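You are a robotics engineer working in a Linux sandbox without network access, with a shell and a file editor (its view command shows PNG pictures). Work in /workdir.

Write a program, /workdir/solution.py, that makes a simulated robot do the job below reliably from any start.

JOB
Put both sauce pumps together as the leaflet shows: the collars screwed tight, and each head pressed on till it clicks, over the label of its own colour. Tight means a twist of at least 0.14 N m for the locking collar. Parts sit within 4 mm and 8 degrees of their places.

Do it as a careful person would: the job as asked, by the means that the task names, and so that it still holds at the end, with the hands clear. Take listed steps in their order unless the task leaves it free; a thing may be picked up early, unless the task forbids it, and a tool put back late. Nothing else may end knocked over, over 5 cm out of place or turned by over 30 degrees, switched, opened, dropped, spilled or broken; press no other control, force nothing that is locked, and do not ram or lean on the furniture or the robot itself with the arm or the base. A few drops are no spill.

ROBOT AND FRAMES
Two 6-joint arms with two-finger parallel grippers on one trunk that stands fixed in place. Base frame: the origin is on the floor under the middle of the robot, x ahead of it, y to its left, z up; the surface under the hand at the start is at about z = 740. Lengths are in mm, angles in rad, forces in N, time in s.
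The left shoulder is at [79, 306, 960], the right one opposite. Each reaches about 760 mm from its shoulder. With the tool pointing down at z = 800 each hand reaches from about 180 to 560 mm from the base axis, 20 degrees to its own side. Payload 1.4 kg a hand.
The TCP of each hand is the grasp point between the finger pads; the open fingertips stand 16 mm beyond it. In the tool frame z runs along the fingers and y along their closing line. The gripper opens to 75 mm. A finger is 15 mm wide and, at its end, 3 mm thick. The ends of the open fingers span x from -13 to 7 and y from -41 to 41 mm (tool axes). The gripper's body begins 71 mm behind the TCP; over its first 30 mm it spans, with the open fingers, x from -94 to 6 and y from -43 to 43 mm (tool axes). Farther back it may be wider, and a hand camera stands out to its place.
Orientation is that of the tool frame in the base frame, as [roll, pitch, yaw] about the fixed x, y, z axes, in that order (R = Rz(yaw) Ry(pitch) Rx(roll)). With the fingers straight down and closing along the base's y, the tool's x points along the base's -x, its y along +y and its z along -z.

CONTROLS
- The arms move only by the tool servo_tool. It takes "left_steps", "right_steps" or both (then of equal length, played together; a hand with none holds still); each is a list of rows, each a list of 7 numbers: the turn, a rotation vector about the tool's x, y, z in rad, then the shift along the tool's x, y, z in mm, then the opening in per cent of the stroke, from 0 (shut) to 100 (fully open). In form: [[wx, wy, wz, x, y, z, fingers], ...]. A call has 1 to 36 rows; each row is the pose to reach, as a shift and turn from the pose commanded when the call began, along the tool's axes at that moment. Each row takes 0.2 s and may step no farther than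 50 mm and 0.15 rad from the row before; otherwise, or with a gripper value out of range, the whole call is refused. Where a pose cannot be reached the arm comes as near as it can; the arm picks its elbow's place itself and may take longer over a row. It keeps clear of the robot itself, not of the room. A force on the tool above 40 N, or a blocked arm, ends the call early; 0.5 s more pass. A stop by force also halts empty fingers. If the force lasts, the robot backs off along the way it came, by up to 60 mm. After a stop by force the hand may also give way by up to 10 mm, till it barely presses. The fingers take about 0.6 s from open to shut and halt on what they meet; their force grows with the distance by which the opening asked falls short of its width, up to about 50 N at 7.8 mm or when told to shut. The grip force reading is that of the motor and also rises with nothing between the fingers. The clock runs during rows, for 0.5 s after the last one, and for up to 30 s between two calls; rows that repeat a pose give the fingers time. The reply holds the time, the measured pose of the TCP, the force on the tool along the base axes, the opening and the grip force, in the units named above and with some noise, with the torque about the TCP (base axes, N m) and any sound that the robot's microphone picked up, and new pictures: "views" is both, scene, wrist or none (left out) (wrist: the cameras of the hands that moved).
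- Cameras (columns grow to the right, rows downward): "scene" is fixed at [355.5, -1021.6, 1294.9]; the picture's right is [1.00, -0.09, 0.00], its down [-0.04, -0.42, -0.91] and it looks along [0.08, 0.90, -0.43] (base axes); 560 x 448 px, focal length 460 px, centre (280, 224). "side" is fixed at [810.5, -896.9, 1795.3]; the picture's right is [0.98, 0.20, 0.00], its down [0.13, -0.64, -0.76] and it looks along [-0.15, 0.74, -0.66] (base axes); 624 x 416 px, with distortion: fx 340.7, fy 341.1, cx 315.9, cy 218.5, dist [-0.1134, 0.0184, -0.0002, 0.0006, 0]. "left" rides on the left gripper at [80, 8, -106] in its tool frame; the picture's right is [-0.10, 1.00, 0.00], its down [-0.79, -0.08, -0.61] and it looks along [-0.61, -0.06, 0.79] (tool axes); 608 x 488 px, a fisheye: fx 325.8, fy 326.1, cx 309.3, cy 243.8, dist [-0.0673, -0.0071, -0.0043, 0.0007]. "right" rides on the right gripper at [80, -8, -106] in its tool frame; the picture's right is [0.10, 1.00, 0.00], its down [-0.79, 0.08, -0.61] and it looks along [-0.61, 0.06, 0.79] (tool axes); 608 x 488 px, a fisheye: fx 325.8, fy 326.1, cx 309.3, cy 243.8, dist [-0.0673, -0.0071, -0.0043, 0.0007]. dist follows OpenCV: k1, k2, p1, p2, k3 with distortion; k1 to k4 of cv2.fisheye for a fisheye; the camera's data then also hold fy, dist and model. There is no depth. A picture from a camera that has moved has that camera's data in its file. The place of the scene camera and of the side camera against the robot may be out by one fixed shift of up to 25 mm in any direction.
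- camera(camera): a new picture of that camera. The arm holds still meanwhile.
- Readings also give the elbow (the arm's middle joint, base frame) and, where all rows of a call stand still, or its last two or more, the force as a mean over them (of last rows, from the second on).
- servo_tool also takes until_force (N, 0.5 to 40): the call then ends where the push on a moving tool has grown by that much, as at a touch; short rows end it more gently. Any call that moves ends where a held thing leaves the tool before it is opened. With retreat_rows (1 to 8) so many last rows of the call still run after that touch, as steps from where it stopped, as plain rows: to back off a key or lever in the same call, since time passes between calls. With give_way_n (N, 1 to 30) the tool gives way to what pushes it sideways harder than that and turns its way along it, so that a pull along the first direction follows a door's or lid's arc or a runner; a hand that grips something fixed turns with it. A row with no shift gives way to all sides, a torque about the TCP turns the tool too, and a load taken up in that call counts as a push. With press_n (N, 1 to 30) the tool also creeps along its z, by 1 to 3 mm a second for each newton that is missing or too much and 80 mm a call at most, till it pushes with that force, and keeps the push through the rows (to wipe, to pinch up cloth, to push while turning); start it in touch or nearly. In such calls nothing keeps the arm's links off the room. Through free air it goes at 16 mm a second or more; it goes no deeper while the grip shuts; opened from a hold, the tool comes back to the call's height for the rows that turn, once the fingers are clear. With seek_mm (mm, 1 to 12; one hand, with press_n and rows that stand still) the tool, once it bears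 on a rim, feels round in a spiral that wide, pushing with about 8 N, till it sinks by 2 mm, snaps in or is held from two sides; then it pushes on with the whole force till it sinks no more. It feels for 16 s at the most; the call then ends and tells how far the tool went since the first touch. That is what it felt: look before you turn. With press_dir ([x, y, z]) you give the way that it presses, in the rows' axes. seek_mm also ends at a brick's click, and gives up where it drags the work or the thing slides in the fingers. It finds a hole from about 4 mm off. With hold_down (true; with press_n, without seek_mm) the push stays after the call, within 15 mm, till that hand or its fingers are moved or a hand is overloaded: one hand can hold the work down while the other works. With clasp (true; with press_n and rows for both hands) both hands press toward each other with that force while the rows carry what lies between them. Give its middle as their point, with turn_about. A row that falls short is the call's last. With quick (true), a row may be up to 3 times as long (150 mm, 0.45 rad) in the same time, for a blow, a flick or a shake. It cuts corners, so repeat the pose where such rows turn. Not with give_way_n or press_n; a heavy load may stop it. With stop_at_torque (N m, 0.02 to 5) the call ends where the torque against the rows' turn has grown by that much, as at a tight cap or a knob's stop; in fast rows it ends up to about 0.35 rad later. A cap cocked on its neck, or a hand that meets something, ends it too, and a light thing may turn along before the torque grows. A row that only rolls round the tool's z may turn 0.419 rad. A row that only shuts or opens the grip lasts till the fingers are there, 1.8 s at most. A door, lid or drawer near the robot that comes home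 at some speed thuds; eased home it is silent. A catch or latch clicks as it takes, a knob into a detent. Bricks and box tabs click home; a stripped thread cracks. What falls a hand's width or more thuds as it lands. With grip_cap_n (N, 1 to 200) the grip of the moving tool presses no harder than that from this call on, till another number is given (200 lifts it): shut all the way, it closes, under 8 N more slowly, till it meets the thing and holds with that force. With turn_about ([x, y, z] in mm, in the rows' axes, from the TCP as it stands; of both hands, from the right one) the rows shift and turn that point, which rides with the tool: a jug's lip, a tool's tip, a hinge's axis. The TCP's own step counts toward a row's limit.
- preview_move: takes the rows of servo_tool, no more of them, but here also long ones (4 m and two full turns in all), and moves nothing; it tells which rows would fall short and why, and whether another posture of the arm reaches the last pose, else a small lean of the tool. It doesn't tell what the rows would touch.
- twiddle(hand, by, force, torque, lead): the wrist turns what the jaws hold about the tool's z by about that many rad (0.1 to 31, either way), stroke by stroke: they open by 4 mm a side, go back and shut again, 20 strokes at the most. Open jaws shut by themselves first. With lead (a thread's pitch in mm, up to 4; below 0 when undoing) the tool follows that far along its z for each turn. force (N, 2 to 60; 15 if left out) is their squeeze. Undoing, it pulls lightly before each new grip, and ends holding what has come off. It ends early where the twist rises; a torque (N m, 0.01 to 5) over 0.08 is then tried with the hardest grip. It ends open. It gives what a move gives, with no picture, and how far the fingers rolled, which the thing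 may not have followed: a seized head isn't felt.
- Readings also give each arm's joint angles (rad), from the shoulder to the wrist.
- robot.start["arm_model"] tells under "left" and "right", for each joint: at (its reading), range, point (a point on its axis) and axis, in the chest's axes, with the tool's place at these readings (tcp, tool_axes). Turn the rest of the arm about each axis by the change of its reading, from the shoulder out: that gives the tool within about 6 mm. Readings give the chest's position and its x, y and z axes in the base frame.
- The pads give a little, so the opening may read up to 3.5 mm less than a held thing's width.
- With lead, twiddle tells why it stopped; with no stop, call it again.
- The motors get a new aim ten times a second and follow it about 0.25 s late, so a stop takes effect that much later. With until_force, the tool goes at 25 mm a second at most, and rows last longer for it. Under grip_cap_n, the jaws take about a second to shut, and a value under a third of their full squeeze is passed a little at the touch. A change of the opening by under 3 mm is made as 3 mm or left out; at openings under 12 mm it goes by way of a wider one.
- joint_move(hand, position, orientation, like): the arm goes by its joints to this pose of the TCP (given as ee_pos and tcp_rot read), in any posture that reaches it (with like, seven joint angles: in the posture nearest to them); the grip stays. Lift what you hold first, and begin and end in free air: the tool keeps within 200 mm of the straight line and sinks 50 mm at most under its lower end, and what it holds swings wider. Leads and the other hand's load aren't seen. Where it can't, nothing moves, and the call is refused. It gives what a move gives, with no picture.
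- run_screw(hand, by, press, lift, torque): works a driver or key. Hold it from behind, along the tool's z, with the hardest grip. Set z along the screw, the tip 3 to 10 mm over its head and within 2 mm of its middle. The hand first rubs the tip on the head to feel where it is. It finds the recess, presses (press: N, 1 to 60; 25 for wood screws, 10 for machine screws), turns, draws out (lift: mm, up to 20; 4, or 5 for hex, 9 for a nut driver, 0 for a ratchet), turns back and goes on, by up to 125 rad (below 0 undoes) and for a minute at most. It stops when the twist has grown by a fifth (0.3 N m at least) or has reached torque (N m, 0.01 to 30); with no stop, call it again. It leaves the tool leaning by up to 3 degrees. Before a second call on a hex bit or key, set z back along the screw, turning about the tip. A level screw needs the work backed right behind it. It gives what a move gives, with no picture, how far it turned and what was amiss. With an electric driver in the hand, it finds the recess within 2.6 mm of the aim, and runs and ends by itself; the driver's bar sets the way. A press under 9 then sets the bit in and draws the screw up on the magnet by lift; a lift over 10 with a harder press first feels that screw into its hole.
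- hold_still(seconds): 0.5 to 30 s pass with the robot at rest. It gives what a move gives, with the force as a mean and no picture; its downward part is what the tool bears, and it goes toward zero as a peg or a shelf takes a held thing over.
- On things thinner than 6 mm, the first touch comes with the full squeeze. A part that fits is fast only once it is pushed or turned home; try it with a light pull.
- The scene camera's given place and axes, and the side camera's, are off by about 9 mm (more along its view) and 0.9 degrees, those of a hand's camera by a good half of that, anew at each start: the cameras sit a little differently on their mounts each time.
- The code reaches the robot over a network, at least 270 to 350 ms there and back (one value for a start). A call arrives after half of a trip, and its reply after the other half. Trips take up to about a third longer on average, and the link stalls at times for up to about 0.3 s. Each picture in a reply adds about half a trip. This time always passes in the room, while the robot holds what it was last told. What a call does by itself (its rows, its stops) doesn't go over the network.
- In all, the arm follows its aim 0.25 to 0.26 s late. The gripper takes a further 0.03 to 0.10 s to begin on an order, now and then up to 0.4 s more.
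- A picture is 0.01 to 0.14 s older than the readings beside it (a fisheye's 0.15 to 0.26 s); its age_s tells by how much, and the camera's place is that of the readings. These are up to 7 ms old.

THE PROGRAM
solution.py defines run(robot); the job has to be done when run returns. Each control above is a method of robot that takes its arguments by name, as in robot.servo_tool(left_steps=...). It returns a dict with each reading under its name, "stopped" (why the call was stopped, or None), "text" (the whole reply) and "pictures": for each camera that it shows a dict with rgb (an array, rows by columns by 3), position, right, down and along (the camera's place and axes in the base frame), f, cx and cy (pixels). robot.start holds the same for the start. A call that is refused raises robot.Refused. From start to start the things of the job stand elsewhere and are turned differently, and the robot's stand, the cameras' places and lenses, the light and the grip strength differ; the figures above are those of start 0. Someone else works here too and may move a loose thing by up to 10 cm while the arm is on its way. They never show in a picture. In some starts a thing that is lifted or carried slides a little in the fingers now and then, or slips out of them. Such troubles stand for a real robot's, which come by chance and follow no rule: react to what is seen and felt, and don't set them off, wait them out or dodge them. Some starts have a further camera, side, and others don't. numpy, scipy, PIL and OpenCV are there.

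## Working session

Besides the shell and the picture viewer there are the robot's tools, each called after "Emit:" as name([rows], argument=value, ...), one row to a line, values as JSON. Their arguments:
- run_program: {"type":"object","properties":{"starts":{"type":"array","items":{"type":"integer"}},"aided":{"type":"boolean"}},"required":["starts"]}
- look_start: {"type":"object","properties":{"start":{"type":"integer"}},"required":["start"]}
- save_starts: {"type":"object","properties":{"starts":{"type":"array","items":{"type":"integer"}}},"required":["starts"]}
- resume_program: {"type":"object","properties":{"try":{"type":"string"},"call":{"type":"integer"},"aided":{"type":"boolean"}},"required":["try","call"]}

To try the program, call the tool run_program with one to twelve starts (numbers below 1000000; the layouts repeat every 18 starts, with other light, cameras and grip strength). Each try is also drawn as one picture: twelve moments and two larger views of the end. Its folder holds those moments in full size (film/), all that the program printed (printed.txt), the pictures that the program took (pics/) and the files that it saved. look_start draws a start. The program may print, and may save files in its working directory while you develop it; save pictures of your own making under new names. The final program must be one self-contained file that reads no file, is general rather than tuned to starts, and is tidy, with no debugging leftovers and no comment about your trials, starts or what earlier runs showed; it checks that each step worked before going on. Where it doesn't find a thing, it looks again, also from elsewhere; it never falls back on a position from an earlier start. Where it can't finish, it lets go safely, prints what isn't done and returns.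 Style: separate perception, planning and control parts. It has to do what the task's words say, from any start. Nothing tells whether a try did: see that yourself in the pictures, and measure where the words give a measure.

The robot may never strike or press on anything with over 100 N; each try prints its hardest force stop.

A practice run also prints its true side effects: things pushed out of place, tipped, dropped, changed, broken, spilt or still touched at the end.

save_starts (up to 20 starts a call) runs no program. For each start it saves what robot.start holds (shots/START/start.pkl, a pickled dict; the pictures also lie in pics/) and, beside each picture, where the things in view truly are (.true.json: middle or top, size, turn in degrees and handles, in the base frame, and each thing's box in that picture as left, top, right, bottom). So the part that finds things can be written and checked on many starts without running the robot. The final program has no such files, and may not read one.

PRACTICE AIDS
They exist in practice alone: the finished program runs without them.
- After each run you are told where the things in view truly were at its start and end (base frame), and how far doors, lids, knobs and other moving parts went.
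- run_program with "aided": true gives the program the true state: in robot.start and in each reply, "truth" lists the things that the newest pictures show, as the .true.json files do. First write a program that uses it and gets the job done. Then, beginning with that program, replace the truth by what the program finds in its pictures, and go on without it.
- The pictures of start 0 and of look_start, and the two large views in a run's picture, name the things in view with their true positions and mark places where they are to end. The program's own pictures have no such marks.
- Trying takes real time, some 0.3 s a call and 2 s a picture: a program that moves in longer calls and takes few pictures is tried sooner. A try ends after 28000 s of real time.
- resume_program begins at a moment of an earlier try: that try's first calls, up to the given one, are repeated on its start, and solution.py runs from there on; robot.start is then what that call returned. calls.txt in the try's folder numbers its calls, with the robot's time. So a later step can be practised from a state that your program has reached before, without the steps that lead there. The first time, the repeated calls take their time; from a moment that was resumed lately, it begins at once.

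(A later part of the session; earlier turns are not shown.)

Emit:
run_program(starts=[0,1,2,3,4,5,6,7,8])

```text
start 0: the program ran to its end; ended at 71 s after 36 calls; force stops 0; side effects: none; picture: runs/011_start0/film.png
truly, at the start (base frame, mm): sauce pump stand middle [361.0, -27.0, 765.0], turned -18.0 degrees; sauce jar middle [498.0, 384.0, 796.0], turned -98.0 degrees; jar lid middle [350.0, 403.0, 754.0], turned -98.0 degrees; pump barrel middle [502.0, 300.0, 799.0], turned -98.0 degrees; pump spring middle [453.0, 233.0, 774.0], turned -98.0 degrees; pump piston middle [408.0, 313.0, 788.0], turned -98.0 degrees; sauce jar middle [506.0, -378.0, 796.0], turned 88.0 degrees; jar lid middle [336.0, -351.0, 754.0], turned 16.0 degrees; pump barrel middle [299.0, -495.0, 795.0], turned 175.0 degrees; pump spring middle [463.0, -240.0, 774.0], turned -90.0 degrees; pump piston middle [408.0, -313.0, 788.0], turned -90.0 degrees; locking collar middle [364.0, 250.0, 752.0], turned -8.0 degrees; yellow pump head middle [384.0, -502.0, 754.0], turned 60.0 degrees; locking collar middle [373.0, -245.0, 752.0], turned 0.0 degrees; red pump head middle [295.0, 310.0, 758.0], turned -98.0 degrees; left sauce pump tray middle [405.0, 326.0, 749.0], turned -98.0 degrees
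truly, at the end (base frame, mm): sauce pump stand middle [361.0, -27.0, 765.0], turned -18.0 degrees; sauce jar middle [498.0, 384.0, 796.0], turned -98.0 degrees; jar lid middle [350.0, 403.0, 754.0], turned -98.0 degrees; pump barrel middle [502.0, 300.0, 799.0], turned -98.0 degrees; pump spring middle [453.0, 233.0, 774.0], turned -98.0 degrees; pump piston middle [408.0, 313.0, 788.0], turned -98.0 degrees; sauce jar middle [506.0, -378.0, 796.0], turned 88.0 degrees; jar lid middle [336.0, -351.0, 754.0], turned 16.0 degrees; pump barrel middle [299.0, -495.0, 795.0], turned 175.0 degrees; pump spring middle [463.0, -240.0, 774.0], turned -90.0 degrees; pump piston middle [408.0, -313.0, 788.0], turned -90.0 degrees; locking collar middle [364.0, 250.0, 752.0], turned -8.0 degrees; yellow pump head middle [384.0, -502.0, 754.0], turned 60.0 degrees; locking collar middle [373.0, -245.0, 752.0], turned 0.0 degrees; red pump head middle [295.0, 310.0, 758.0], turned -98.0 degrees; right sauce pump tray middle [403.0, -325.0, 749.0], turned -90.0 degrees
[2.1 4.4 6.6 4.3 3.8 2.9]

start 1: the program ran to its end; ended at 72 s after 36 calls; force stops 0; side effects: none; picture: runs/011_start1/film.png
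truly, at the start (base frame, mm): sauce pump stand middle [428.0, 91.0, 765.0], turned -24.0 degrees; sauce jar middle [564.0, 483.0, 796.0], turned -93.0 degrees; jar lid middle [414.0, 490.0, 754.0], turned -93.0 degrees; pump barrel middle [575.0, 400.0, 799.0], turned -93.0 degrees; pump spring middle [531.0, 329.0, 774.0], turned -93.0 degrees; pump piston middle [480.0, 405.0, 788.0], turned -93.0 degrees; sauce jar middle [532.0, -351.0, 796.0], turned -93.0 degrees; jar lid middle [382.0, -344.0, 754.0], turned -93.0 degrees; pump barrel middle [517.0, -266.0, 799.0], turned -170.0 degrees; pump spring middle [514.0, -195.0, 774.0], turned -93.0 degrees; pump piston middle [456.0, -265.0, 788.0], turned -93.0 degrees; locking collar middle [441.0, 338.0, 752.0], turned -3.0 degrees; yellow pump head middle [423.0, -419.0, 754.0], turned 137.0 degrees; locking collar middle [424.0, -195.0, 752.0], turned -3.0 degrees; red pump head middle [367.0, 392.0, 758.0], turned -93.0 degrees; left sauce pump tray middle [475.0, 417.0, 749.0], turned -93.0 degrees
truly, at the end (base frame, mm): sauce pump stand middle [428.0, 91.0, 765.0], turned -24.0 degrees; sauce jar middle [564.0, 483.0, 796.0], turned -93.0 degrees; jar lid middle [414.0, 490.0, 754.0], turned -93.0 degrees; pump barrel middle [575.0, 400.0, 799.0], turned -93.0 degrees; pump spring middle [531.0, 329.0, 774.0], turned -93.0 degrees; pump piston middle [480.0, 405.0, 788.0], turned -93.0 degrees; sauce jar middle [532.0, -351.0, 796.0], turned -93.0 degrees; jar lid middle [382.0, -344.0, 754.0], turned -93.0 degrees; pump barrel middle [517.0, -266.0, 799.0], turned -170.0 degrees; pump spring middle [514.0, -195.0, 774.0], turned -93.0 degrees; pump piston middle [456.0, -265.0, 788.0], turned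 -93.0 degrees; locking collar middle [441.0, 338.0, 752.0], turned -3.0 degrees; yellow pump head middle [423.0, -419.0, 754.0], turned 137.0 degrees; locking collar middle [424.0, -195.0, 752.0], turned -3.0 degrees; red pump head middle [367.0, 392.0, 758.0], turned -93.0 degrees; left sauce pump tray middle [475.0, 417.0, 749.0], turned -93.0 degrees
[1.6 3.3 5.1 4.7 2.4 3.2]

start 2: the program ran to its end; ended at 73 s after 36 calls; force stops 0; side effects: none; picture: runs/011_start2/film.png
truly, at the start (base frame, mm): sauce pump stand middle [482.0, 136.0, 765.0], turned 41.0 degrees; sauce jar middle [535.0, 492.0, 796.0], turned -87.0 degrees; jar lid middle [385.0, 484.0, 754.0], turned -87.0 degrees; pump barrel middle [554.0, 411.0, 799.0], turned -87.0 degrees; pump spring middle [517.0, 336.0, 774.0], turned -87.0 degrees; pump piston middle [459.0, 406.0, 788.0], turned -87.0 degrees; sauce jar middle [516.0, -297.0, 796.0], turned 89.0 degrees; jar lid middle [428.0, -391.0, 750.0], turned -92.0 degrees; pump barrel middle [376.0, -312.0, 799.0], turned -113.0 degrees; pump spring middle [528.0, -144.0, 774.0], turned -91.0 degrees; pump piston middle [471.0, -216.0, 788.0], turned -91.0 degrees; locking collar middle [427.0, 336.0, 752.0], turned 3.0 degrees; yellow pump head middle [358.0, -214.0, 758.0], turned 32.0 degrees; locking collar middle [438.0, -147.0, 752.0], turned -1.0 degrees; red pump head middle [348.0, 382.0, 758.0], turned -87.0 degrees; right sauce pump tray middle [466.0, -227.0, 749.0], turned -91.0 degrees
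truly, at the end (base frame, mm): sauce pump stand middle [482.0, 136.0, 765.0], turned 41.0 degrees; sauce jar middle [535.0, 492.0, 796.0], turned -87.0 degrees; jar lid middle [385.0, 484.0, 754.0], turned -87.0 degrees; pump barrel middle [554.0, 411.0, 799.0], turned -87.0 degrees; pump spring middle [517.0, 336.0, 774.0], turned -87.0 degrees; pump piston middle [459.0, 406.0, 788.0], turned -87.0 degrees; sauce jar middle [516.0, -297.0, 796.0], turned 89.0 degrees; jar lid middle [428.0, -391.0, 750.0], turned -92.0 degrees; pump barrel middle [376.0, -312.0, 799.0], turned -113.0 degrees; pump spring middle [528.0, -144.0, 774.0], turned -91.0 degrees; pump piston middle [471.0, -216.0, 788.0], turned -91.0 degrees; locking collar middle [427.0, 336.0, 752.0], turned 3.0 degrees; yellow pump head middle [358.0, -214.0, 758.0], turned 32.0 degrees; locking collar middle [438.0, -147.0, 752.0], turned -1.0 degrees; red pump head middle [348.0, 382.0, 758.0], turned -87.0 degrees; left sauce pump tray middle [453.0, 418.0, 749.0], turned -87.0 degrees
[2.6 5.5 6.9 3.8 2.6 2.8]

start 3: the program ran to its end; ended at 75 s after 36 calls; force stops 0; side effects: none; picture: runs/011_start3/film.png
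truly, at the start (base frame, mm): sauce pump stand middle [473.0, 201.0, 765.0], turned -114.0 degrees; sauce jar middle [566.0, 638.0, 796.0], turned -95.0 degrees; jar lid middle [416.0, 651.0, 754.0], turned -95.0 degrees; pump barrel middle [574.0, 555.0, 799.0], turned -95.0 degrees; pump spring middle [528.0, 486.0, 774.0], turned -95.0 degrees; pump piston middle [479.0, 564.0, 788.0], turned -95.0 degrees; sauce jar middle [544.0, -171.0, 796.0], turned -122.0 degrees; jar lid middle [424.0, -188.0, 754.0], turned 68.0 degrees; pump barrel middle [489.0, -294.0, 795.0], turned -146.0 degrees; pump spring middle [513.0, -40.0, 774.0], turned -90.0 degrees; pump piston middle [458.0, -113.0, 788.0], turned -90.0 degrees; locking collar middle [439.0, 499.0, 752.0], turned -5.0 degrees; yellow pump head middle [340.0, -66.0, 758.0], turned 129.0 degrees; locking collar middle [423.0, -45.0, 752.0], turned 0.0 degrees; red pump head middle [366.0, 555.0, 758.0], turned -95.0 degrees; red staff t-shirt middle [488.0, -437.0, 784.0], its own corners (two of the hem, then the upper outer ends) [[479.0, -343.0, 744.0], [507.0, -447.0, 742.0], [358.0, -356.0, 752.0], [547.0, -367.0, 741.0]], the middle of its top edge [455.0, -548.0, 745.0], 12% lying open
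truly, at the end (base frame, mm): sauce pump stand middle [473.0, 201.0, 765.0], turned -114.0 degrees; sauce jar middle [566.0, 638.0, 796.0], turned -95.0 degrees; jar lid middle [416.0, 651.0, 754.0], turned -95.0 degrees; pump barrel middle [574.0, 555.0, 799.0], turned -95.0 degrees; pump spring middle [528.0, 486.0, 774.0], turned -95.0 degrees; pump piston middle [479.0, 564.0, 788.0], turned -95.0 degrees; sauce jar middle [544.0, -171.0, 796.0], turned -122.0 degrees; jar lid middle [424.0, -188.0, 754.0], turned 68.0 degrees; pump barrel middle [489.0, -294.0, 795.0], turned -146.0 degrees; pump spring middle [513.0, -40.0, 774.0], turned -90.0 degrees; pump piston middle [458.0, -113.0, 788.0], turned -90.0 degrees; locking collar middle [439.0, 499.0, 752.0], turned -5.0 degrees; yellow pump head middle [340.0, -66.0, 758.0], turned 129.0 degrees; locking collar middle [423.0, -45.0, 752.0], turned 0.0 degrees; red pump head middle [366.0, 555.0, 758.0], turned -95.0 degrees; red staff t-shirt middle [488.0, -437.0, 784.0], its own corners (two of the hem, then the upper outer ends) [[479.0, -343.0, 744.0], [507.0, -447.0, 742.0], [358.0, -356.0, 752.0], [547.0, -367.0, 741.0]], the middle of its top edge [455.0, -548.0, 745.0], 12% lying open
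[1.6 3.2 3.5 2.5 1.8 2.7]

start 4: the program ran to its end; ended at 73 s after 36 calls; force stops 0; side effects: none; picture: runs/011_start4/film.png
truly, at the start (base frame, mm): sauce pump stand middle [352.0, 39.0, 765.0], turned 137.0 degrees; sauce jar middle [487.0, 442.0, 796.0], turned -91.0 degrees; jar lid middle [337.0, 445.0, 754.0], turned -91.0 degrees; pump barrel middle [500.0, 360.0, 799.0], turned -91.0 degrees; pump spring middle [459.0, 288.0, 774.0], turned -91.0 degrees; pump piston middle [405.0, 362.0, 788.0], turned -91.0 degrees; sauce jar middle [455.0, -343.0, 796.0], turned 98.0 degrees; jar lid middle [338.0, -345.0, 754.0], turned -90.0 degrees; pump barrel middle [503.0, -263.0, 799.0], turned -90.0 degrees; pump spring middle [463.0, -190.0, 774.0], turned -90.0 degrees; pump piston middle [408.0, -263.0, 788.0], turned -90.0 degrees; locking collar middle [369.0, 294.0, 752.0], turned -1.0 degrees; yellow pump head middle [287.0, -442.0, 754.0], turned -85.0 degrees; locking collar middle [373.0, -195.0, 752.0], turned 0.0 degrees; red pump head middle [293.0, 346.0, 758.0], turned -91.0 degrees; right sauce pump tray middle [403.0, -275.0, 749.0], turned -90.0 degrees
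truly, at the end (base frame, mm): sauce pump stand middle [352.0, 39.0, 765.0], turned 137.0 degrees; sauce jar middle [487.0, 442.0, 796.0], turned -91.0 degrees; jar lid middle [337.0, 445.0, 754.0], turned -91.0 degrees; pump barrel middle [500.0, 360.0, 799.0], turned -91.0 degrees; pump spring middle [459.0, 288.0, 774.0], turned -91.0 degrees; pump piston middle [405.0, 362.0, 788.0], turned -91.0 degrees; sauce jar middle [455.0, -343.0, 796.0], turned 98.0 degrees; jar lid middle [338.0, -345.0, 754.0], turned -90.0 degrees; pump barrel middle [503.0, -263.0, 799.0], turned -90.0 degrees; pump spring middle [463.0, -190.0, 774.0], turned -90.0 degrees; pump piston middle [408.0, -263.0, 788.0], turned -90.0 degrees; locking collar middle [369.0, 294.0, 752.0], turned -1.0 degrees; yellow pump head middle [287.0, -442.0, 754.0], turned -85.0 degrees; locking collar middle [373.0, -195.0, 752.0], turned 0.0 degrees; red pump head middle [293.0, 346.0, 758.0], turned -91.0 degrees; left sauce pump tray middle [401.0, 374.0, 749.0], turned -91.0 degrees
[2.7 3.  5.4 3.1 1.6 2.1]

start 5: the program ran to its end; ended at 71 s after 36 calls; force stops 0; side effects: none; picture: runs/011_start5/film.png
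truly, at the start (base frame, mm): sauce pump stand middle [430.0, 150.0, 765.0], turned -30.0 degrees; sauce jar middle [496.0, 529.0, 796.0], turned -84.0 degrees; jar lid middle [347.0, 514.0, 754.0], turned -84.0 degrees; pump barrel middle [519.0, 449.0, 799.0], turned -84.0 degrees; pump spring middle [487.0, 372.0, 774.0], turned -84.0 degrees; pump piston middle [425.0, 440.0, 788.0], turned -84.0 degrees; sauce jar middle [453.0, -303.0, 796.0], turned 43.0 degrees; jar lid middle [320.0, -294.0, 754.0], turned -93.0 degrees; pump barrel middle [489.0, -220.0, 799.0], turned -93.0 degrees; pump spring middle [453.0, -145.0, 774.0], turned -93.0 degrees; pump piston middle [394.0, -215.0, 788.0], turned -93.0 degrees; locking collar middle [397.0, 368.0, 752.0], turned 6.0 degrees; yellow pump head middle [325.0, -226.0, 758.0], turned -102.0 degrees; locking collar middle [363.0, -146.0, 752.0], turned -3.0 degrees; red pump head middle [315.0, 411.0, 758.0], turned -84.0 degrees; red staff t-shirt middle [438.0, -537.0, 784.0], its own corners (two of the hem, then the upper outer ends) [[429.0, -443.0, 744.0], [457.0, -547.0, 742.0], [308.0, -456.0, 752.0], [497.0, -467.0, 741.0]], the middle of its top edge [405.0, -648.0, 745.0], 12% lying open
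truly, at the end (base frame, mm): sauce pump stand middle [430.0, 150.0, 765.0], turned -30.0 degrees; sauce jar middle [496.0, 529.0, 796.0], turned -84.0 degrees; jar lid middle [347.0, 514.0, 754.0], turned -84.0 degrees; pump barrel middle [519.0, 449.0, 799.0], turned -84.0 degrees; pump spring middle [487.0, 372.0, 774.0], turned -84.0 degrees; pump piston middle [425.0, 440.0, 788.0], turned -84.0 degrees; sauce jar middle [453.0, -303.0, 796.0], turned 43.0 degrees; jar lid middle [320.0, -294.0, 754.0], turned -93.0 degrees; pump barrel middle [489.0, -220.0, 799.0], turned -93.0 degrees; pump spring middle [453.0, -145.0, 774.0], turned -93.0 degrees; pump piston middle [394.0, -215.0, 788.0], turned -93.0 degrees; locking collar middle [397.0, 368.0, 752.0], turned 6.0 degrees; yellow pump head middle [325.0, -226.0, 758.0], turned -102.0 degrees; locking collar middle [363.0, -146.0, 752.0], turned -3.0 degrees; red pump head middle [315.0, 411.0, 758.0], turned -84.0 degrees; left sauce pump tray middle [418.0, 451.0, 749.0], turned -84.0 degrees
[2.2 3.5 7.  3.5 2.9 3.8]

start 6: the program ran to its end; ended at 70 s after 36 calls; force stops 0; side effects: none; picture: runs/011_start6/film.png
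truly, at the start (base frame, mm): sauce pump stand middle [319.0, 22.0, 765.0], turned -129.0 degrees; sauce jar middle [429.0, 442.0, 796.0], turned -84.0 degrees; jar lid middle [280.0, 427.0, 754.0], turned -84.0 degrees; pump barrel middle [452.0, 361.0, 799.0], turned -84.0 degrees; pump spring middle [420.0, 285.0, 774.0], turned -84.0 degrees; pump piston middle [358.0, 352.0, 788.0], turned -84.0 degrees; sauce jar middle [448.0, -346.0, 796.0], turned -86.0 degrees; jar lid middle [298.0, -356.0, 754.0], turned -86.0 degrees; pump barrel middle [408.0, -258.0, 799.0], turned 107.0 degrees; pump spring middle [413.0, -193.0, 774.0], turned -86.0 degrees; pump piston middle [363.0, -270.0, 788.0], turned -86.0 degrees; locking collar middle [330.0, 281.0, 752.0], turned 6.0 degrees; yellow pump head middle [247.0, -266.0, 758.0], turned -45.0 degrees; locking collar middle [324.0, -204.0, 752.0], turned 4.0 degrees; red pump head middle [248.0, 323.0, 758.0], turned -84.0 degrees; left sauce pump tray middle [352.0, 363.0, 749.0], turned -84.0 degrees
truly, at the end (base frame, mm): sauce pump stand middle [319.0, 22.0, 765.0], turned -129.0 degrees; sauce jar middle [429.0, 442.0, 796.0], turned -84.0 degrees; jar lid middle [280.0, 427.0, 754.0], turned -84.0 degrees; pump barrel middle [452.0, 361.0, 799.0], turned -84.0 degrees; pump spring middle [420.0, 285.0, 774.0], turned -84.0 degrees; pump piston middle [358.0, 352.0, 788.0], turned -84.0 degrees; sauce jar middle [448.0, -346.0, 796.0], turned -86.0 degrees; jar lid middle [298.0, -356.0, 754.0], turned -86.0 degrees; pump barrel middle [408.0, -258.0, 799.0], turned 107.0 degrees; pump spring middle [413.0, -193.0, 774.0], turned -86.0 degrees; pump piston middle [363.0, -270.0, 788.0], turned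 -86.0 degrees; locking collar middle [330.0, 281.0, 752.0], turned 6.0 degrees; yellow pump head middle [247.0, -266.0, 758.0], turned -45.0 degrees; locking collar middle [324.0, -204.0, 752.0], turned 4.0 degrees; red pump head middle [248.0, 323.0, 758.0], turned -84.0 degrees; left sauce pump tray middle [352.0, 363.0, 749.0], turned -84.0 degrees
[2.  3.8 5.6 5.  2.8 3.4]

start 7: the program ran to its end; ended at 76 s after 36 calls; force stops 0; side effects: none; picture: runs/011_start7/film.png
truly, at the start (base frame, mm): sauce pump stand middle [298.0, 181.0, 765.0], turned 157.0 degrees; sauce jar middle [434.0, 619.0, 796.0], turned -91.0 degrees; jar lid middle [284.0, 621.0, 754.0], turned -91.0 degrees; pump barrel middle [448.0, 537.0, 799.0], turned -91.0 degrees; pump spring middle [407.0, 464.0, 774.0], turned -91.0 degrees; pump piston middle [353.0, 538.0, 788.0], turned -91.0 degrees; sauce jar middle [438.0, -195.0, 796.0], turned -90.0 degrees; jar lid middle [322.0, -208.0, 754.0], turned 67.0 degrees; pump barrel middle [415.0, -282.0, 795.0], turned -46.0 degrees; pump spring middle [413.0, -40.0, 774.0], turned -90.0 degrees; pump piston middle [358.0, -113.0, 788.0], turned -90.0 degrees; locking collar middle [317.0, 470.0, 752.0], turned -1.0 degrees; yellow pump head middle [258.0, -103.0, 758.0], turned 149.0 degrees; locking collar middle [323.0, -45.0, 752.0], turned 0.0 degrees; red pump head middle [240.0, 521.0, 758.0], turned -91.0 degrees; left sauce pump tray middle [348.0, 550.0, 749.0], turned -91.0 degrees
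truly, at the end (base frame, mm): sauce pump stand middle [298.0, 181.0, 765.0], turned 157.0 degrees; sauce jar middle [434.0, 619.0, 796.0], turned -91.0 degrees; jar lid middle [284.0, 621.0, 754.0], turned -91.0 degrees; pump barrel middle [448.0, 537.0, 799.0], turned -91.0 degrees; pump spring middle [407.0, 464.0, 774.0], turned -91.0 degrees; pump piston middle [353.0, 538.0, 788.0], turned -91.0 degrees; sauce jar middle [438.0, -195.0, 796.0], turned -90.0 degrees; jar lid middle [322.0, -208.0, 754.0], turned 67.0 degrees; pump barrel middle [415.0, -282.0, 795.0], turned -46.0 degrees; pump spring middle [413.0, -40.0, 774.0], turned -90.0 degrees; pump piston middle [358.0, -113.0, 788.0], turned -90.0 degrees; locking collar middle [317.0, 470.0, 752.0], turned -1.0 degrees; yellow pump head middle [258.0, -103.0, 758.0], turned 149.0 degrees; locking collar middle [323.0, -45.0, 752.0], turned 0.0 degrees; red pump head middle [240.0, 521.0, 758.0], turned -91.0 degrees; red staff t-shirt middle [388.0, -437.0, 784.0], its own corners (two of the hem, then the upper outer ends) [[379.0, -343.0, 744.0], [407.0, -447.0, 742.0], [258.0, -356.0, 752.0], [447.0, -367.0, 741.0]], the middle of its top edge [355.0, -548.0, 745.0], 12% lying open
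[1.7 4.  6.3 3.9 2.5 1.8]

start 8: the program ran to its end; ended at 74 s after 36 calls; force stops 0; side effects: none; picture: runs/011_start8/film.png
truly, at the start (base frame, mm): sauce pump stand middle [386.0, 75.0, 765.0], turned -178.0 degrees; sauce jar middle [433.0, 430.0, 796.0], turned -78.0 degrees; jar lid middle [287.0, 398.0, 754.0], turned -78.0 degrees; pump barrel middle [465.0, 353.0, 799.0], turned -78.0 degrees; pump spring middle [442.0, 274.0, 774.0], turned -78.0 degrees; pump piston middle [373.0, 333.0, 788.0], turned -78.0 degrees; sauce jar middle [438.0, -345.0, 796.0], turned -90.0 degrees; jar lid middle [288.0, -345.0, 754.0], turned -90.0 degrees; pump barrel middle [398.0, -436.0, 795.0], turned 79.0 degrees; pump spring middle [413.0, -190.0, 774.0], turned -90.0 degrees; pump piston middle [358.0, -263.0, 788.0], turned -90.0 degrees; locking collar middle [353.0, 259.0, 752.0], turned 12.0 degrees; yellow pump head middle [246.0, -245.0, 758.0], turned -90.0 degrees; locking collar middle [323.0, -195.0, 752.0], turned 0.0 degrees; red pump head middle [267.0, 292.0, 758.0], turned -78.0 degrees; right sauce pump tray middle [353.0, -275.0, 749.0], turned -90.0 degrees
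truly, at the end (base frame, mm): sauce pump stand middle [386.0, 75.0, 765.0], turned -178.0 degrees; sauce jar middle [433.0, 430.0, 796.0], turned -78.0 degrees; jar lid middle [287.0, 398.0, 754.0], turned -78.0 degrees; pump barrel middle [465.0, 353.0, 799.0], turned -78.0 degrees; pump spring middle [442.0, 274.0, 774.0], turned -78.0 degrees; pump piston middle [373.0, 333.0, 788.0], turned -78.0 degrees; sauce jar middle [438.0, -345.0, 796.0], turned -90.0 degrees; jar lid middle [288.0, -345.0, 754.0], turned -90.0 degrees; pump barrel middle [398.0, -436.0, 795.0], turned 79.0 degrees; pump spring middle [413.0, -190.0, 774.0], turned -90.0 degrees; pump piston middle [358.0, -263.0, 788.0], turned -90.0 degrees; locking collar middle [353.0, 259.0, 752.0], turned 12.0 degrees; yellow pump head middle [246.0, -245.0, 758.0], turned -90.0 degrees; locking collar middle [323.0, -195.0, 752.0], turned 0.0 degrees; red pump head middle [267.0, 292.0, 758.0], turned -78.0 degrees; left sauce pump tray middle [365.0, 344.0, 749.0], turned -78.0 degrees
[1.5 3.5 5.1 3.9 2.3 3. ]
```

```bash
cd /workdir && ls -la . src dev runs | head -120 && wc -l src/*.py && cat src/a_geometry.py src/b_arm.py
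```

```text
.:
total 108
drwxr-xr-x  9 agent agent  4096 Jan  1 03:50 .
drwxr-xr-x 22 root  root   4096 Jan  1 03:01 ..
drwxr-xr-x  3 agent agent  4096 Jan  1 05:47 dev
drwxr-xr-x  2 agent agent  4096 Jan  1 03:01 pics
drwxr-xr-x 26 agent agent  4096 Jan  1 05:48 runs
drwxr-xr-x 20 agent agent  4096 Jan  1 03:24 shots
-rw-r--r--  1 agent agent 72892 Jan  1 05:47 solution.py
drwxr-xr-x  2 agent agent  4096 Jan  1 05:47 src
drwxr-xr-x  3 agent agent  4096 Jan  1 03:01 start0
drwxr-xr-x  2 agent agent  4096 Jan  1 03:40 v

dev:
total 259728
drwxr-xr-x 3 agent agent      4096 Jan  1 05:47 .
drwxr-xr-x 9 agent agent      4096 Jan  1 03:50 ..
-rw-r--r-- 1 agent agent     58363 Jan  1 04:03 ba.pkl
-rw-r--r-- 1 agent agent     96385 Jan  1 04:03 baH.pkl
-rw-r--r-- 1 agent agent      1322 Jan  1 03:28 base.py
-rwxr-xr-x 1 agent agent       181 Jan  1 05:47 build.sh
-rw-r--r-- 1 agent agent      1409 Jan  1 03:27 cam.py
-rw-r--r-- 1 agent agent      6359 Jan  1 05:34 fing.pkl
-rw-r--r-- 1 agent agent      2743 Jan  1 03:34 kin.py
-rw-r--r-- 1 agent agent      4816 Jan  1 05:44 lib.py
-rw-r--r-- 1 agent agent       888 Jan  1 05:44 lib2.py
-rw-r--r-- 1 agent agent      3654 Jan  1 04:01 models.py
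drwxr-xr-x 2 agent agent      4096 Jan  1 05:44 old
-rw-r--r-- 1 agent agent      1220 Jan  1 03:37 plot.py
-rw-r--r-- 1 agent agent       952 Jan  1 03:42 rect.py
-rw-r--r-- 1 agent agent       457 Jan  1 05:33 rel.pkl
-rw-r--r-- 1 agent agent       848 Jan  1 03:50 t1.py
-rw-r--r-- 1 agent agent       349 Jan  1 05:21 t10.py
-rw-r--r-- 1 agent agent      1422 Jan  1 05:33 t11.py
-rw-r--r-- 1 agent agent      3617 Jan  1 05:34 t12.py
-rw-r--r-- 1 agent agent       618 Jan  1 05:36 t13.py
-rw-r--r-- 1 agent agent      1081 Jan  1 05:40 t14.py
-rw-r--r-- 1 agent agent      1817 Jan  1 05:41 t15.py
-rw-r--r-- 1 agent agent      1242 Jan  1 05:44 t16.py
-rw-r--r-- 1 agent agent       721 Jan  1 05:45 t17.py
-rw-r--r-- 1 agent agent       424 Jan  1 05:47 t18.py
-rw-r--r-- 1 agent agent      1557 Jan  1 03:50 t2.py
-rw-r--r-- 1 agent agent      3740 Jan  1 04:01 t3.py
-rw-r--r-- 1 agent agent       773 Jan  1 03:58 t4.py
-rw-r--r-- 1 agent agent      1659 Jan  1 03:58 t5.py
-rw-r--r-- 1 agent agent      3951 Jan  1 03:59 t6.py
-rw-r--r-- 1 agent agent      1020 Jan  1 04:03 t7.py
-rw-r--r-- 1 agent agent      1114 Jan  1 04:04 t8.py
-rw-r--r-- 1 agent agent       318 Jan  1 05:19 t9.py
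-rw-r--r-- 1 agent agent      1170 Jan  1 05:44 truth.py
-rw-r--r-- 1 agent agent 134608476 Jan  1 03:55 views0.pkl
-rw-r--r-- 1 agent agent 131043093 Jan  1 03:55 views1.pkl
-rw-r--r-- 1 agent agent       537 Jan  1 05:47 x_survey.py

runs:
total 104
drwxr-xr-x 26 agent agent 4096 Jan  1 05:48 .
drwxr-xr-x  9 agent agent 4096 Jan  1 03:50 ..
drwxr-xr-x  4 agent agent 4096 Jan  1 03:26 002_start0
drwxr-xr-x  4 agent agent 4096 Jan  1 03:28 003_start0
drwxr-xr-x  4 agent agent 4096 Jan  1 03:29 004_start0
drwxr-xr-x  3 agent agent 4096 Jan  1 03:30 005_start8
drwxr-xr-x  4 agent agent 4096 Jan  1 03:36 006_start0
drwxr-xr-x  4 agent agent 4096 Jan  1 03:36 006_start5
drwxr-xr-x  4 agent agent 4096 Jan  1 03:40 007_start0
drwxr-xr-x  4 agent agent 4096 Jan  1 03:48 008_start0
drwxr-xr-x  4 agent agent 4096 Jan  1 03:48 008_start15
drwxr-xr-x  4 agent agent 4096 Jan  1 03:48 008_start4
drwxr-xr-x  4 agent agent 4096 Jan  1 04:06 009_start1
drwxr-xr-x  4 agent agent 4096 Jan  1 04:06 009_start10
drwxr-xr-x  4 agent agent 4096 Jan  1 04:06 009_start3
drwxr-xr-x  4 agent agent 4096 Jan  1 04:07 009_start7
drwxr-xr-x  4 agent agent 4096 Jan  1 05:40 010_start0
drwxr-xr-x  4 agent agent 4096 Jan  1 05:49 011_start0
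drwxr-xr-x  4 agent agent 4096 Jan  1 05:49 011_start1
drwxr-xr-x  4 agent agent 4096 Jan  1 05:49 011_start2
drwxr-xr-x  4 agent agent 4096 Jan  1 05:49 011_start3
drwxr-xr-x  4 agent agent 4096 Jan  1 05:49 011_start4
drwxr-xr-x  4 agent agent 4096 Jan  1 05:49 011_start5
drwxr-xr-x  4 agent agent 4096 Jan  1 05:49 011_start6
drwxr-xr-x  4 agent agent 4096 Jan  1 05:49 011_start7
drwxr-xr-x  4 agent agent 4096 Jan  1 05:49 011_start8

src:
total 96
drwxr-xr-x 2 agent agent  4096 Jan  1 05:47 .
drwxr-xr-x 9 agent agent  4096 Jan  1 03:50 ..
-rw-r--r-- 1 agent agent  6721 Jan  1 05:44 a_geometry.py
-rw-r--r-- 1 agent agent  6303 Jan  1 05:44 b_arm.py
-rw-r--r-- 1 agent agent  9995 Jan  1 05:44 c_shapes.py
-rw-r--r-- 1 agent agent 12435 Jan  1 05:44 d_view.py
-rw-r--r-- 1 agent agent 11648 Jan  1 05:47 e_scene.py
-rw-r--r-- 1 agent agent  8575 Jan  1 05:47 f_finder.py
-rw-r--r-- 1 agent agent  7953 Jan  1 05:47 g_plan.py
-rw-r--r-- 1 agent agent  8725 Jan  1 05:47 i_hand.py
  176 src/a_geometry.py
  120 src/b_arm.py
  224 src/c_shapes.py
  221 src/d_view.py
  249 src/e_scene.py
  144 src/f_finder.py
  154 src/g_plan.py
  162 src/i_hand.py
 1450 total
"""Puts two sauce pumps together as their leaflet shows, with two soft arms and their hand cameras."""

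import itertools
from collections import namedtuple

import cv2
import numpy as np
from scipy import ndimage
from scipy.linalg import block_diag
from scipy.spatial import ConvexHull

# ======================================================================
# Geometry (mm, rad; poses are 4 x 4 matrices)
# ======================================================================

EX, EY, EZ = np.eye(3)
FINGERS_DOWN = np.diag([-1.0, 1.0, -1.0])


def unit(v):
    v = np.asarray(v, float)
    return v / (np.linalg.norm(v, axis=-1, keepdims=True) + 1e-12)


def wrap(angle, period=2 * np.pi):
    return (angle + period / 2) % period - period / 2


def rotation(vector):
    return cv2.Rodrigues(np.asarray(vector, float))[0]


def rotation_vector(matrix):
    axis = np.array([matrix[2, 1] - matrix[1, 2], matrix[0, 2] - matrix[2, 0], matrix[1, 0] - matrix[0, 1]]) / 2
    sine, cosine = np.linalg.norm(axis), (np.trace(matrix) - 1) / 2
    if cosine < -0.99:
        return cv2.Rodrigues(np.ascontiguousarray(matrix))[0].ravel()
    return axis * (np.arctan2(sine, cosine) / sine if sine > 1e-9 else 1.0)


def pose(position=(0, 0, 0), turn=None):
    result = np.eye(4)
    result[:3, 3] = position
    if turn is not None:
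        result[:3, :3] = turn
    return result


def upright(x, y, z, yaw=0.0):
    return pose((x, y, z), rotation(EZ * yaw))


def inverse(p):
    return pose(-p[:3, :3].T @ p[:3, 3], p[:3, :3].T)


def apply(p, points):
    return np.asarray(points, float) @ p[:3, :3].T + p[:3, 3]


def nudged(p, twist):
    """The pose shifted by twist[:3] and turned about its own origin by twist[3:]."""
    return pose(p[:3, 3] + twist[:3], rotation(twist[3:]) @ p[:3, :3])


def difference(p, reference):
    """The twist that nudges reference to p."""
    return np.r_[p[:3, 3] - reference[:3, 3], rotation_vector(p[:3, :3] @ reference[:3, :3].T)]


def shifted(p, shift):
    return pose(p[:3, 3] + shift, p[:3, :3])


def yaw_of(p):
    return np.arctan2(p[1, 0] - p[0, 1], p[0, 0] + p[1, 1])


def tilt_of(p):
    return np.arccos(np.clip(p[2, 2], -1, 1))


def cross_matrix(v):
    return np.array([[0, -v[2], v[1]], [v[2], 0, -v[0]], [-v[1], v[0], 0]])


def about(point):
    """Turns a twist about the base frame's origin into the same twist about a point."""
    return np.block([[np.eye(3), -cross_matrix(point)], [np.zeros((3, 3)), np.eye(3)]])


class Solid:
    """A convex body round some points: its half-spaces, and points along its edges."""

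    def __init__(self, points, spacing=5.0):
        self.points = np.asarray(points, float)
        hull = ConvexHull(self.points)
        self.planes = np.unique(hull.equations.round(4), axis=0)
        self.middle = (self.points.min(0) + self.points.max(0)) / 2
        self.radius = np.linalg.norm(self.points - self.middle, axis=1).max()
        lines = []
        for face, neighbours in enumerate(hull.neighbors):
            for corner, other in enumerate(neighbours):
                if other > face and hull.equations[face, :3] @ hull.equations[other, :3] < 0.999:
                    start, end = self.points[np.delete(hull.simplices[face], corner)]
                    lines.append(np.linspace(start, end, 2 + int(np.linalg.norm(end - start) / spacing)))
        self.outline = np.unique(np.vstack(lines).round(2), axis=0)

    def distance(self, points):
        """A lower bound of the distance to each point, negative inside."""
        return (points @ self.planes[:, :3].T + self.planes[:, 3]).max(-1)

    def hides(self, eye, points, margin):
        """Whether the body, grown by margin, stands between the eye and each point."""
        start = self.planes[:, :3] @ eye + self.planes[:, 3] - margin
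        rate = (points - eye) @ self.planes[:, :3].T + 1e-9
        crossing = -start / rate
        enter = np.where(rate < 0, crossing, 0).max(1)
        leave = np.where(rate > 0, crossing, 1).min(1)
        return enter < np.minimum(leave, 1)


def block(low, high, spacing=5.0):
    return Solid(list(itertools.product(*zip(low, high))), spacing)


def drum(radius, bottom, top, frame=np.eye(4), top_radius=None, spacing=8.0):
    angles = np.arange(16) * np.pi / 8
    rings = ((radius, bottom), (top_radius or radius, top))
    return Solid(apply(frame, [(r * np.cos(a), r * np.sin(a), z) for r, z in rings for a in angles]), spacing)


class Bulk:
    """Solids at their places; each piece is (solid, pose)."""

    def __init__(self, pieces=()):
        self.pieces = list(pieces)
        self.middles = np.array([apply(place, solid.middle) for solid, place in self.pieces]).reshape(-1, 3)
        self.radii = np.array([solid.radius for solid, _ in self.pieces])

    def __add__(self, other):
        return Bulk(self.pieces + other.pieces)

    def lowest(self):
        return min((solid.points @ place[2, :3]).min() + place[2, 3] for solid, place in self.pieces)

    def corners(self):
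        return np.vstack([apply(place, solid.points) for solid, place in self.pieces])

    def gap(self, other, enough):
        """The distance to another bulk (negative where they overlap), but no more than enough."""
        apart = np.linalg.norm(self.middles[:, None] - other.middles, axis=2) - self.radii[:, None] - other.radii
        for i, k in np.argwhere(apart < enough):
            (first, first_place), (second, second_place) = self.pieces[i], other.pieces[k]
            forth = inverse(second_place) @ first_place
            back = inverse(forth)
            if max(second.distance(apply(forth, first.middle)) - first.radius,
                   first.distance(apply(back, second.middle)) - second.radius) < enough:
                enough = min(enough, second.distance(apply(forth, first.outline)).min(),
                             first.distance(apply(back, second.outline)).min())
        return enough

    def hides(self, eye, points, margin):
        """Whether any of it stands between the eye and each point."""
        hidden = np.zeros(len(points), bool)
        if not self.pieces:
            return hidden
        sight, to_middles = points - eye, self.middles - eye
        lengths = (sight * sight).sum(1)[:, None]
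        products = sight @ to_middles.T
        along = np.clip(products / lengths, 0, 1)
        near = along * (along * lengths - 2 * products) + (to_middles ** 2).sum(1) < (self.radii + abs(margin)) ** 2
        for k in np.flatnonzero(near.any(0)):
            solid, back, asked = self.pieces[k][0], inverse(self.pieces[k][1]), near[:, k] & ~hidden
            hidden[asked] = solid.hides(apply(back, eye), apply(back, points[asked]), margin)
        return hidden


# ======================================================================
# The arms' geometry
# ======================================================================

SQUARE_POSTURE = np.array([0, 0, 1, 1, 1, 0]) * np.pi / 2


def swing(axis, point, angle):
    """The motion of a turn about a line."""
    turn = rotation(axis * angle)
    return pose(point - turn @ point, turn)


class Kinematics:
    """An arm as it is built: a turning base, three joints in one upright plane, and two at the wrist."""

    def __init__(self, model, chest):
        self.indices = [i for i, axis in enumerate(model["axis"]) if any(axis)]
        self.first_joints = np.array(model["at"])[self.indices]
        self.range = np.array(model["range"])[self.indices]
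        self.zero = self.first_joints
        self.points = np.array(model["point"])[self.indices] + chest
        self.axes = unit(np.array(model["axis"])[self.indices])
        self.zero_tool = pose(np.add(model["tcp"], chest), np.array(model["tool_axes"]).T)
        tool, self.points, axes = self.forward(SQUARE_POSTURE)
        self.zero, self.axes, self.zero_tool = SQUARE_POSTURE, axes.round(), pose(tool[:3, 3], tool[:3, :3].round())
        self.points[:, 1] = self.points[0, 1]
        self.points[4:] = (self.points[5, 0], self.points[0, 1], self.points[4, 2])
        self.base = self.points[0]
        self.wrist = apply(inverse(self.zero_tool), self.points[5])

    def forward(self, joints):
        """The tool's pose, and a point on each joint's axis with the axis."""
        motion, points, axes = np.eye(4), [], []
        for axis, point, angle in zip(self.axes, self.points, joints - self.zero):
            points.append(motion[:3, :3] @ point + motion[:3, 3])
            axes.append(motion[:3, :3] @ axis)
            motion = motion @ swing(axis, point, angle)
        return motion @ self.zero_tool, np.array(points), np.array(axes)

    def tool(self, joints):
        return self.forward(joints)[0]

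    def jacobian(self, joints, point):
        """The twist about a point for a turn of each joint."""
        _, points, axes = self.forward(joints)
        return np.vstack([np.cross(axes, point - points).T, axes.T])

    def gravity(self, joints):
        """Roughly the torque (N m) that the arm's own weight puts on each joint."""
        tool, points, axes = self.forward(joints)
        centres = np.array([points[0], (points[1] + points[2]) / 2, (points[2] + points[3]) / 2, points[4], points[5],
                            apply(tool, (-44, 0, -90))])
        weights = np.triu(np.tile([0, 1.2, 0.9, 0.45, 0.4, 0.7], (6, 1))) * 9.81e-3
        moments = weights @ centres - weights.sum(1)[:, None] * points
        return axes[:, 1] * moments[:, 0] - axes[:, 0] * moments[:, 1]

    def solve(self, tools):
        """The joints for one tool pose or many; NaN where the arm is too short."""
        tools = np.asarray(tools)
        wrist = tools[..., :3, :3] @ self.wrist + tools[..., :3, 3]
        out, across = wrist[..., 0] - self.base[0], wrist[..., 1] - self.base[1]
        yaw = np.arctan2(across, out)
        turn = tools[..., :3, :3] @ self.zero_tool[:3, :3].T
        cos, sin = np.cos(yaw)[..., None], np.sin(yaw)[..., None]
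        ahead, aside = cos * turn[..., 0, :] + sin * turn[..., 1, :], cos * turn[..., 1, :] - sin * turn[..., 0, :]
        pitch = np.arctan2(ahead[..., 2], turn[..., 2, 2])
        lean, roll = np.arcsin(np.clip(-aside[..., 2], -1, 1)), np.arctan2(aside[..., 0], aside[..., 1])
        shoulder, elbow, knuckle, hinge = self.points[1:5, 2] + 1j * (self.points[1:5, 0] - self.base[0])
        upper, fore = elbow - shoulder, knuckle - elbow
        goal = wrist[..., 2] + 1j * np.hypot(out, across) - (hinge - knuckle) * np.exp(1j * pitch) - shoulder
        cosine = (abs(goal) ** 2 - abs(upper) ** 2 - abs(fore) ** 2) / (2 * abs(upper) * abs(fore))
        bend = np.arccos(np.where(abs(cosine) < 1, cosine, np.nan)) - np.angle(fore / upper)
        lift = np.angle(goal) - np.angle(upper + fore * np.exp(1j * np.nan_to_num(bend)))
        angles = np.stack([yaw, lift, bend, pitch - lift - bend, lean, roll], -1)
        return self.zero + angles * self.axes.sum(1)

    def leeway(self, joints):
        """How far (rad) the joints are from their ends and the arm from being stretched; negative if beyond."""
        ends = np.minimum(joints - self.range[:, 0], self.range[:, 1] - joints).min(-1)
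        return np.nan_to_num(np.minimum(ends, (joints[..., 2] - 0.45) / 2), nan=-1)


def finger_piece(*sections):
    """A piece of a finger in tool axes, its pad at y = 0; a section is (z, the x of its back, its thickness)."""
    return Solid([(x, y, z) for z, back, thickness in sections for x in (back, 7) for y in (0, thickness)], 3.0)


FINGER = (finger_piece((16, -6.5, 2.6), (-9, -28, 7.2)), finger_piece((-9, -28, 7.2), (-50, -65, 24), (-71, -85, 25)))
FINGERTIP_CORNERS = np.array([(7, 0, 16), (-6.5, 0, 16), (-28, 0, -9)])
PALM = (block((-95, -46, -101), (8, 46, -64), 8.0), drum(33, -205, -101, pose((-44, 0, 0)), spacing=16.0))
CAMERA_BODY = block((-17, -17, -22), (17, 17, 3))
CAMERA_STALK = block((0, -12, -124), (75, 12, -108), 8.0)
LINK = drum(44, -30, 285, spacing=25.0)
KNUCKLE = drum(44, -40, 100, spacing=20.0)
WRIST_MOTOR = drum(36, 0, 108, spacing=20.0)
OTHER_FINGER = tuple(Solid(piece.points * (1, -1, 1), 3.0) for piece in FINGER)
FULL_OPENING = 75.0


def gripper_bulk(tool, opening):
    one, other = (tool @ pose((0, sign * opening / 2, 0)) for sign in (1, -1))
    return Bulk([(piece, one) for piece in FINGER] + [(piece, other) for piece in OTHER_FINGER]
                + [(piece, tool) for piece in PALM])


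def pointing(origin, direction):
    """A pose whose z runs along a direction."""
    z = unit(direction)
    x = unit(np.cross(EY if abs(z[1]) < 0.9 else EX, z))
    return pose(origin, np.array([x, np.cross(z, x), z]).T)


def link_bulk(points, axes):
    """The arm from its shoulder to its wrist."""
    forward = axes[4] * np.sign(axes[4] @ np.cross(axes[3], points[3] - points[4]))
    return Bulk([(LINK, pointing(points[1], points[2] - points[1])), (LINK, pointing(points[2], points[3] - points[2])),
                 (KNUCKLE, pointing(points[3], points[4] - points[3])), (WRIST_MOTOR, pointing(points[4], forward))])
```

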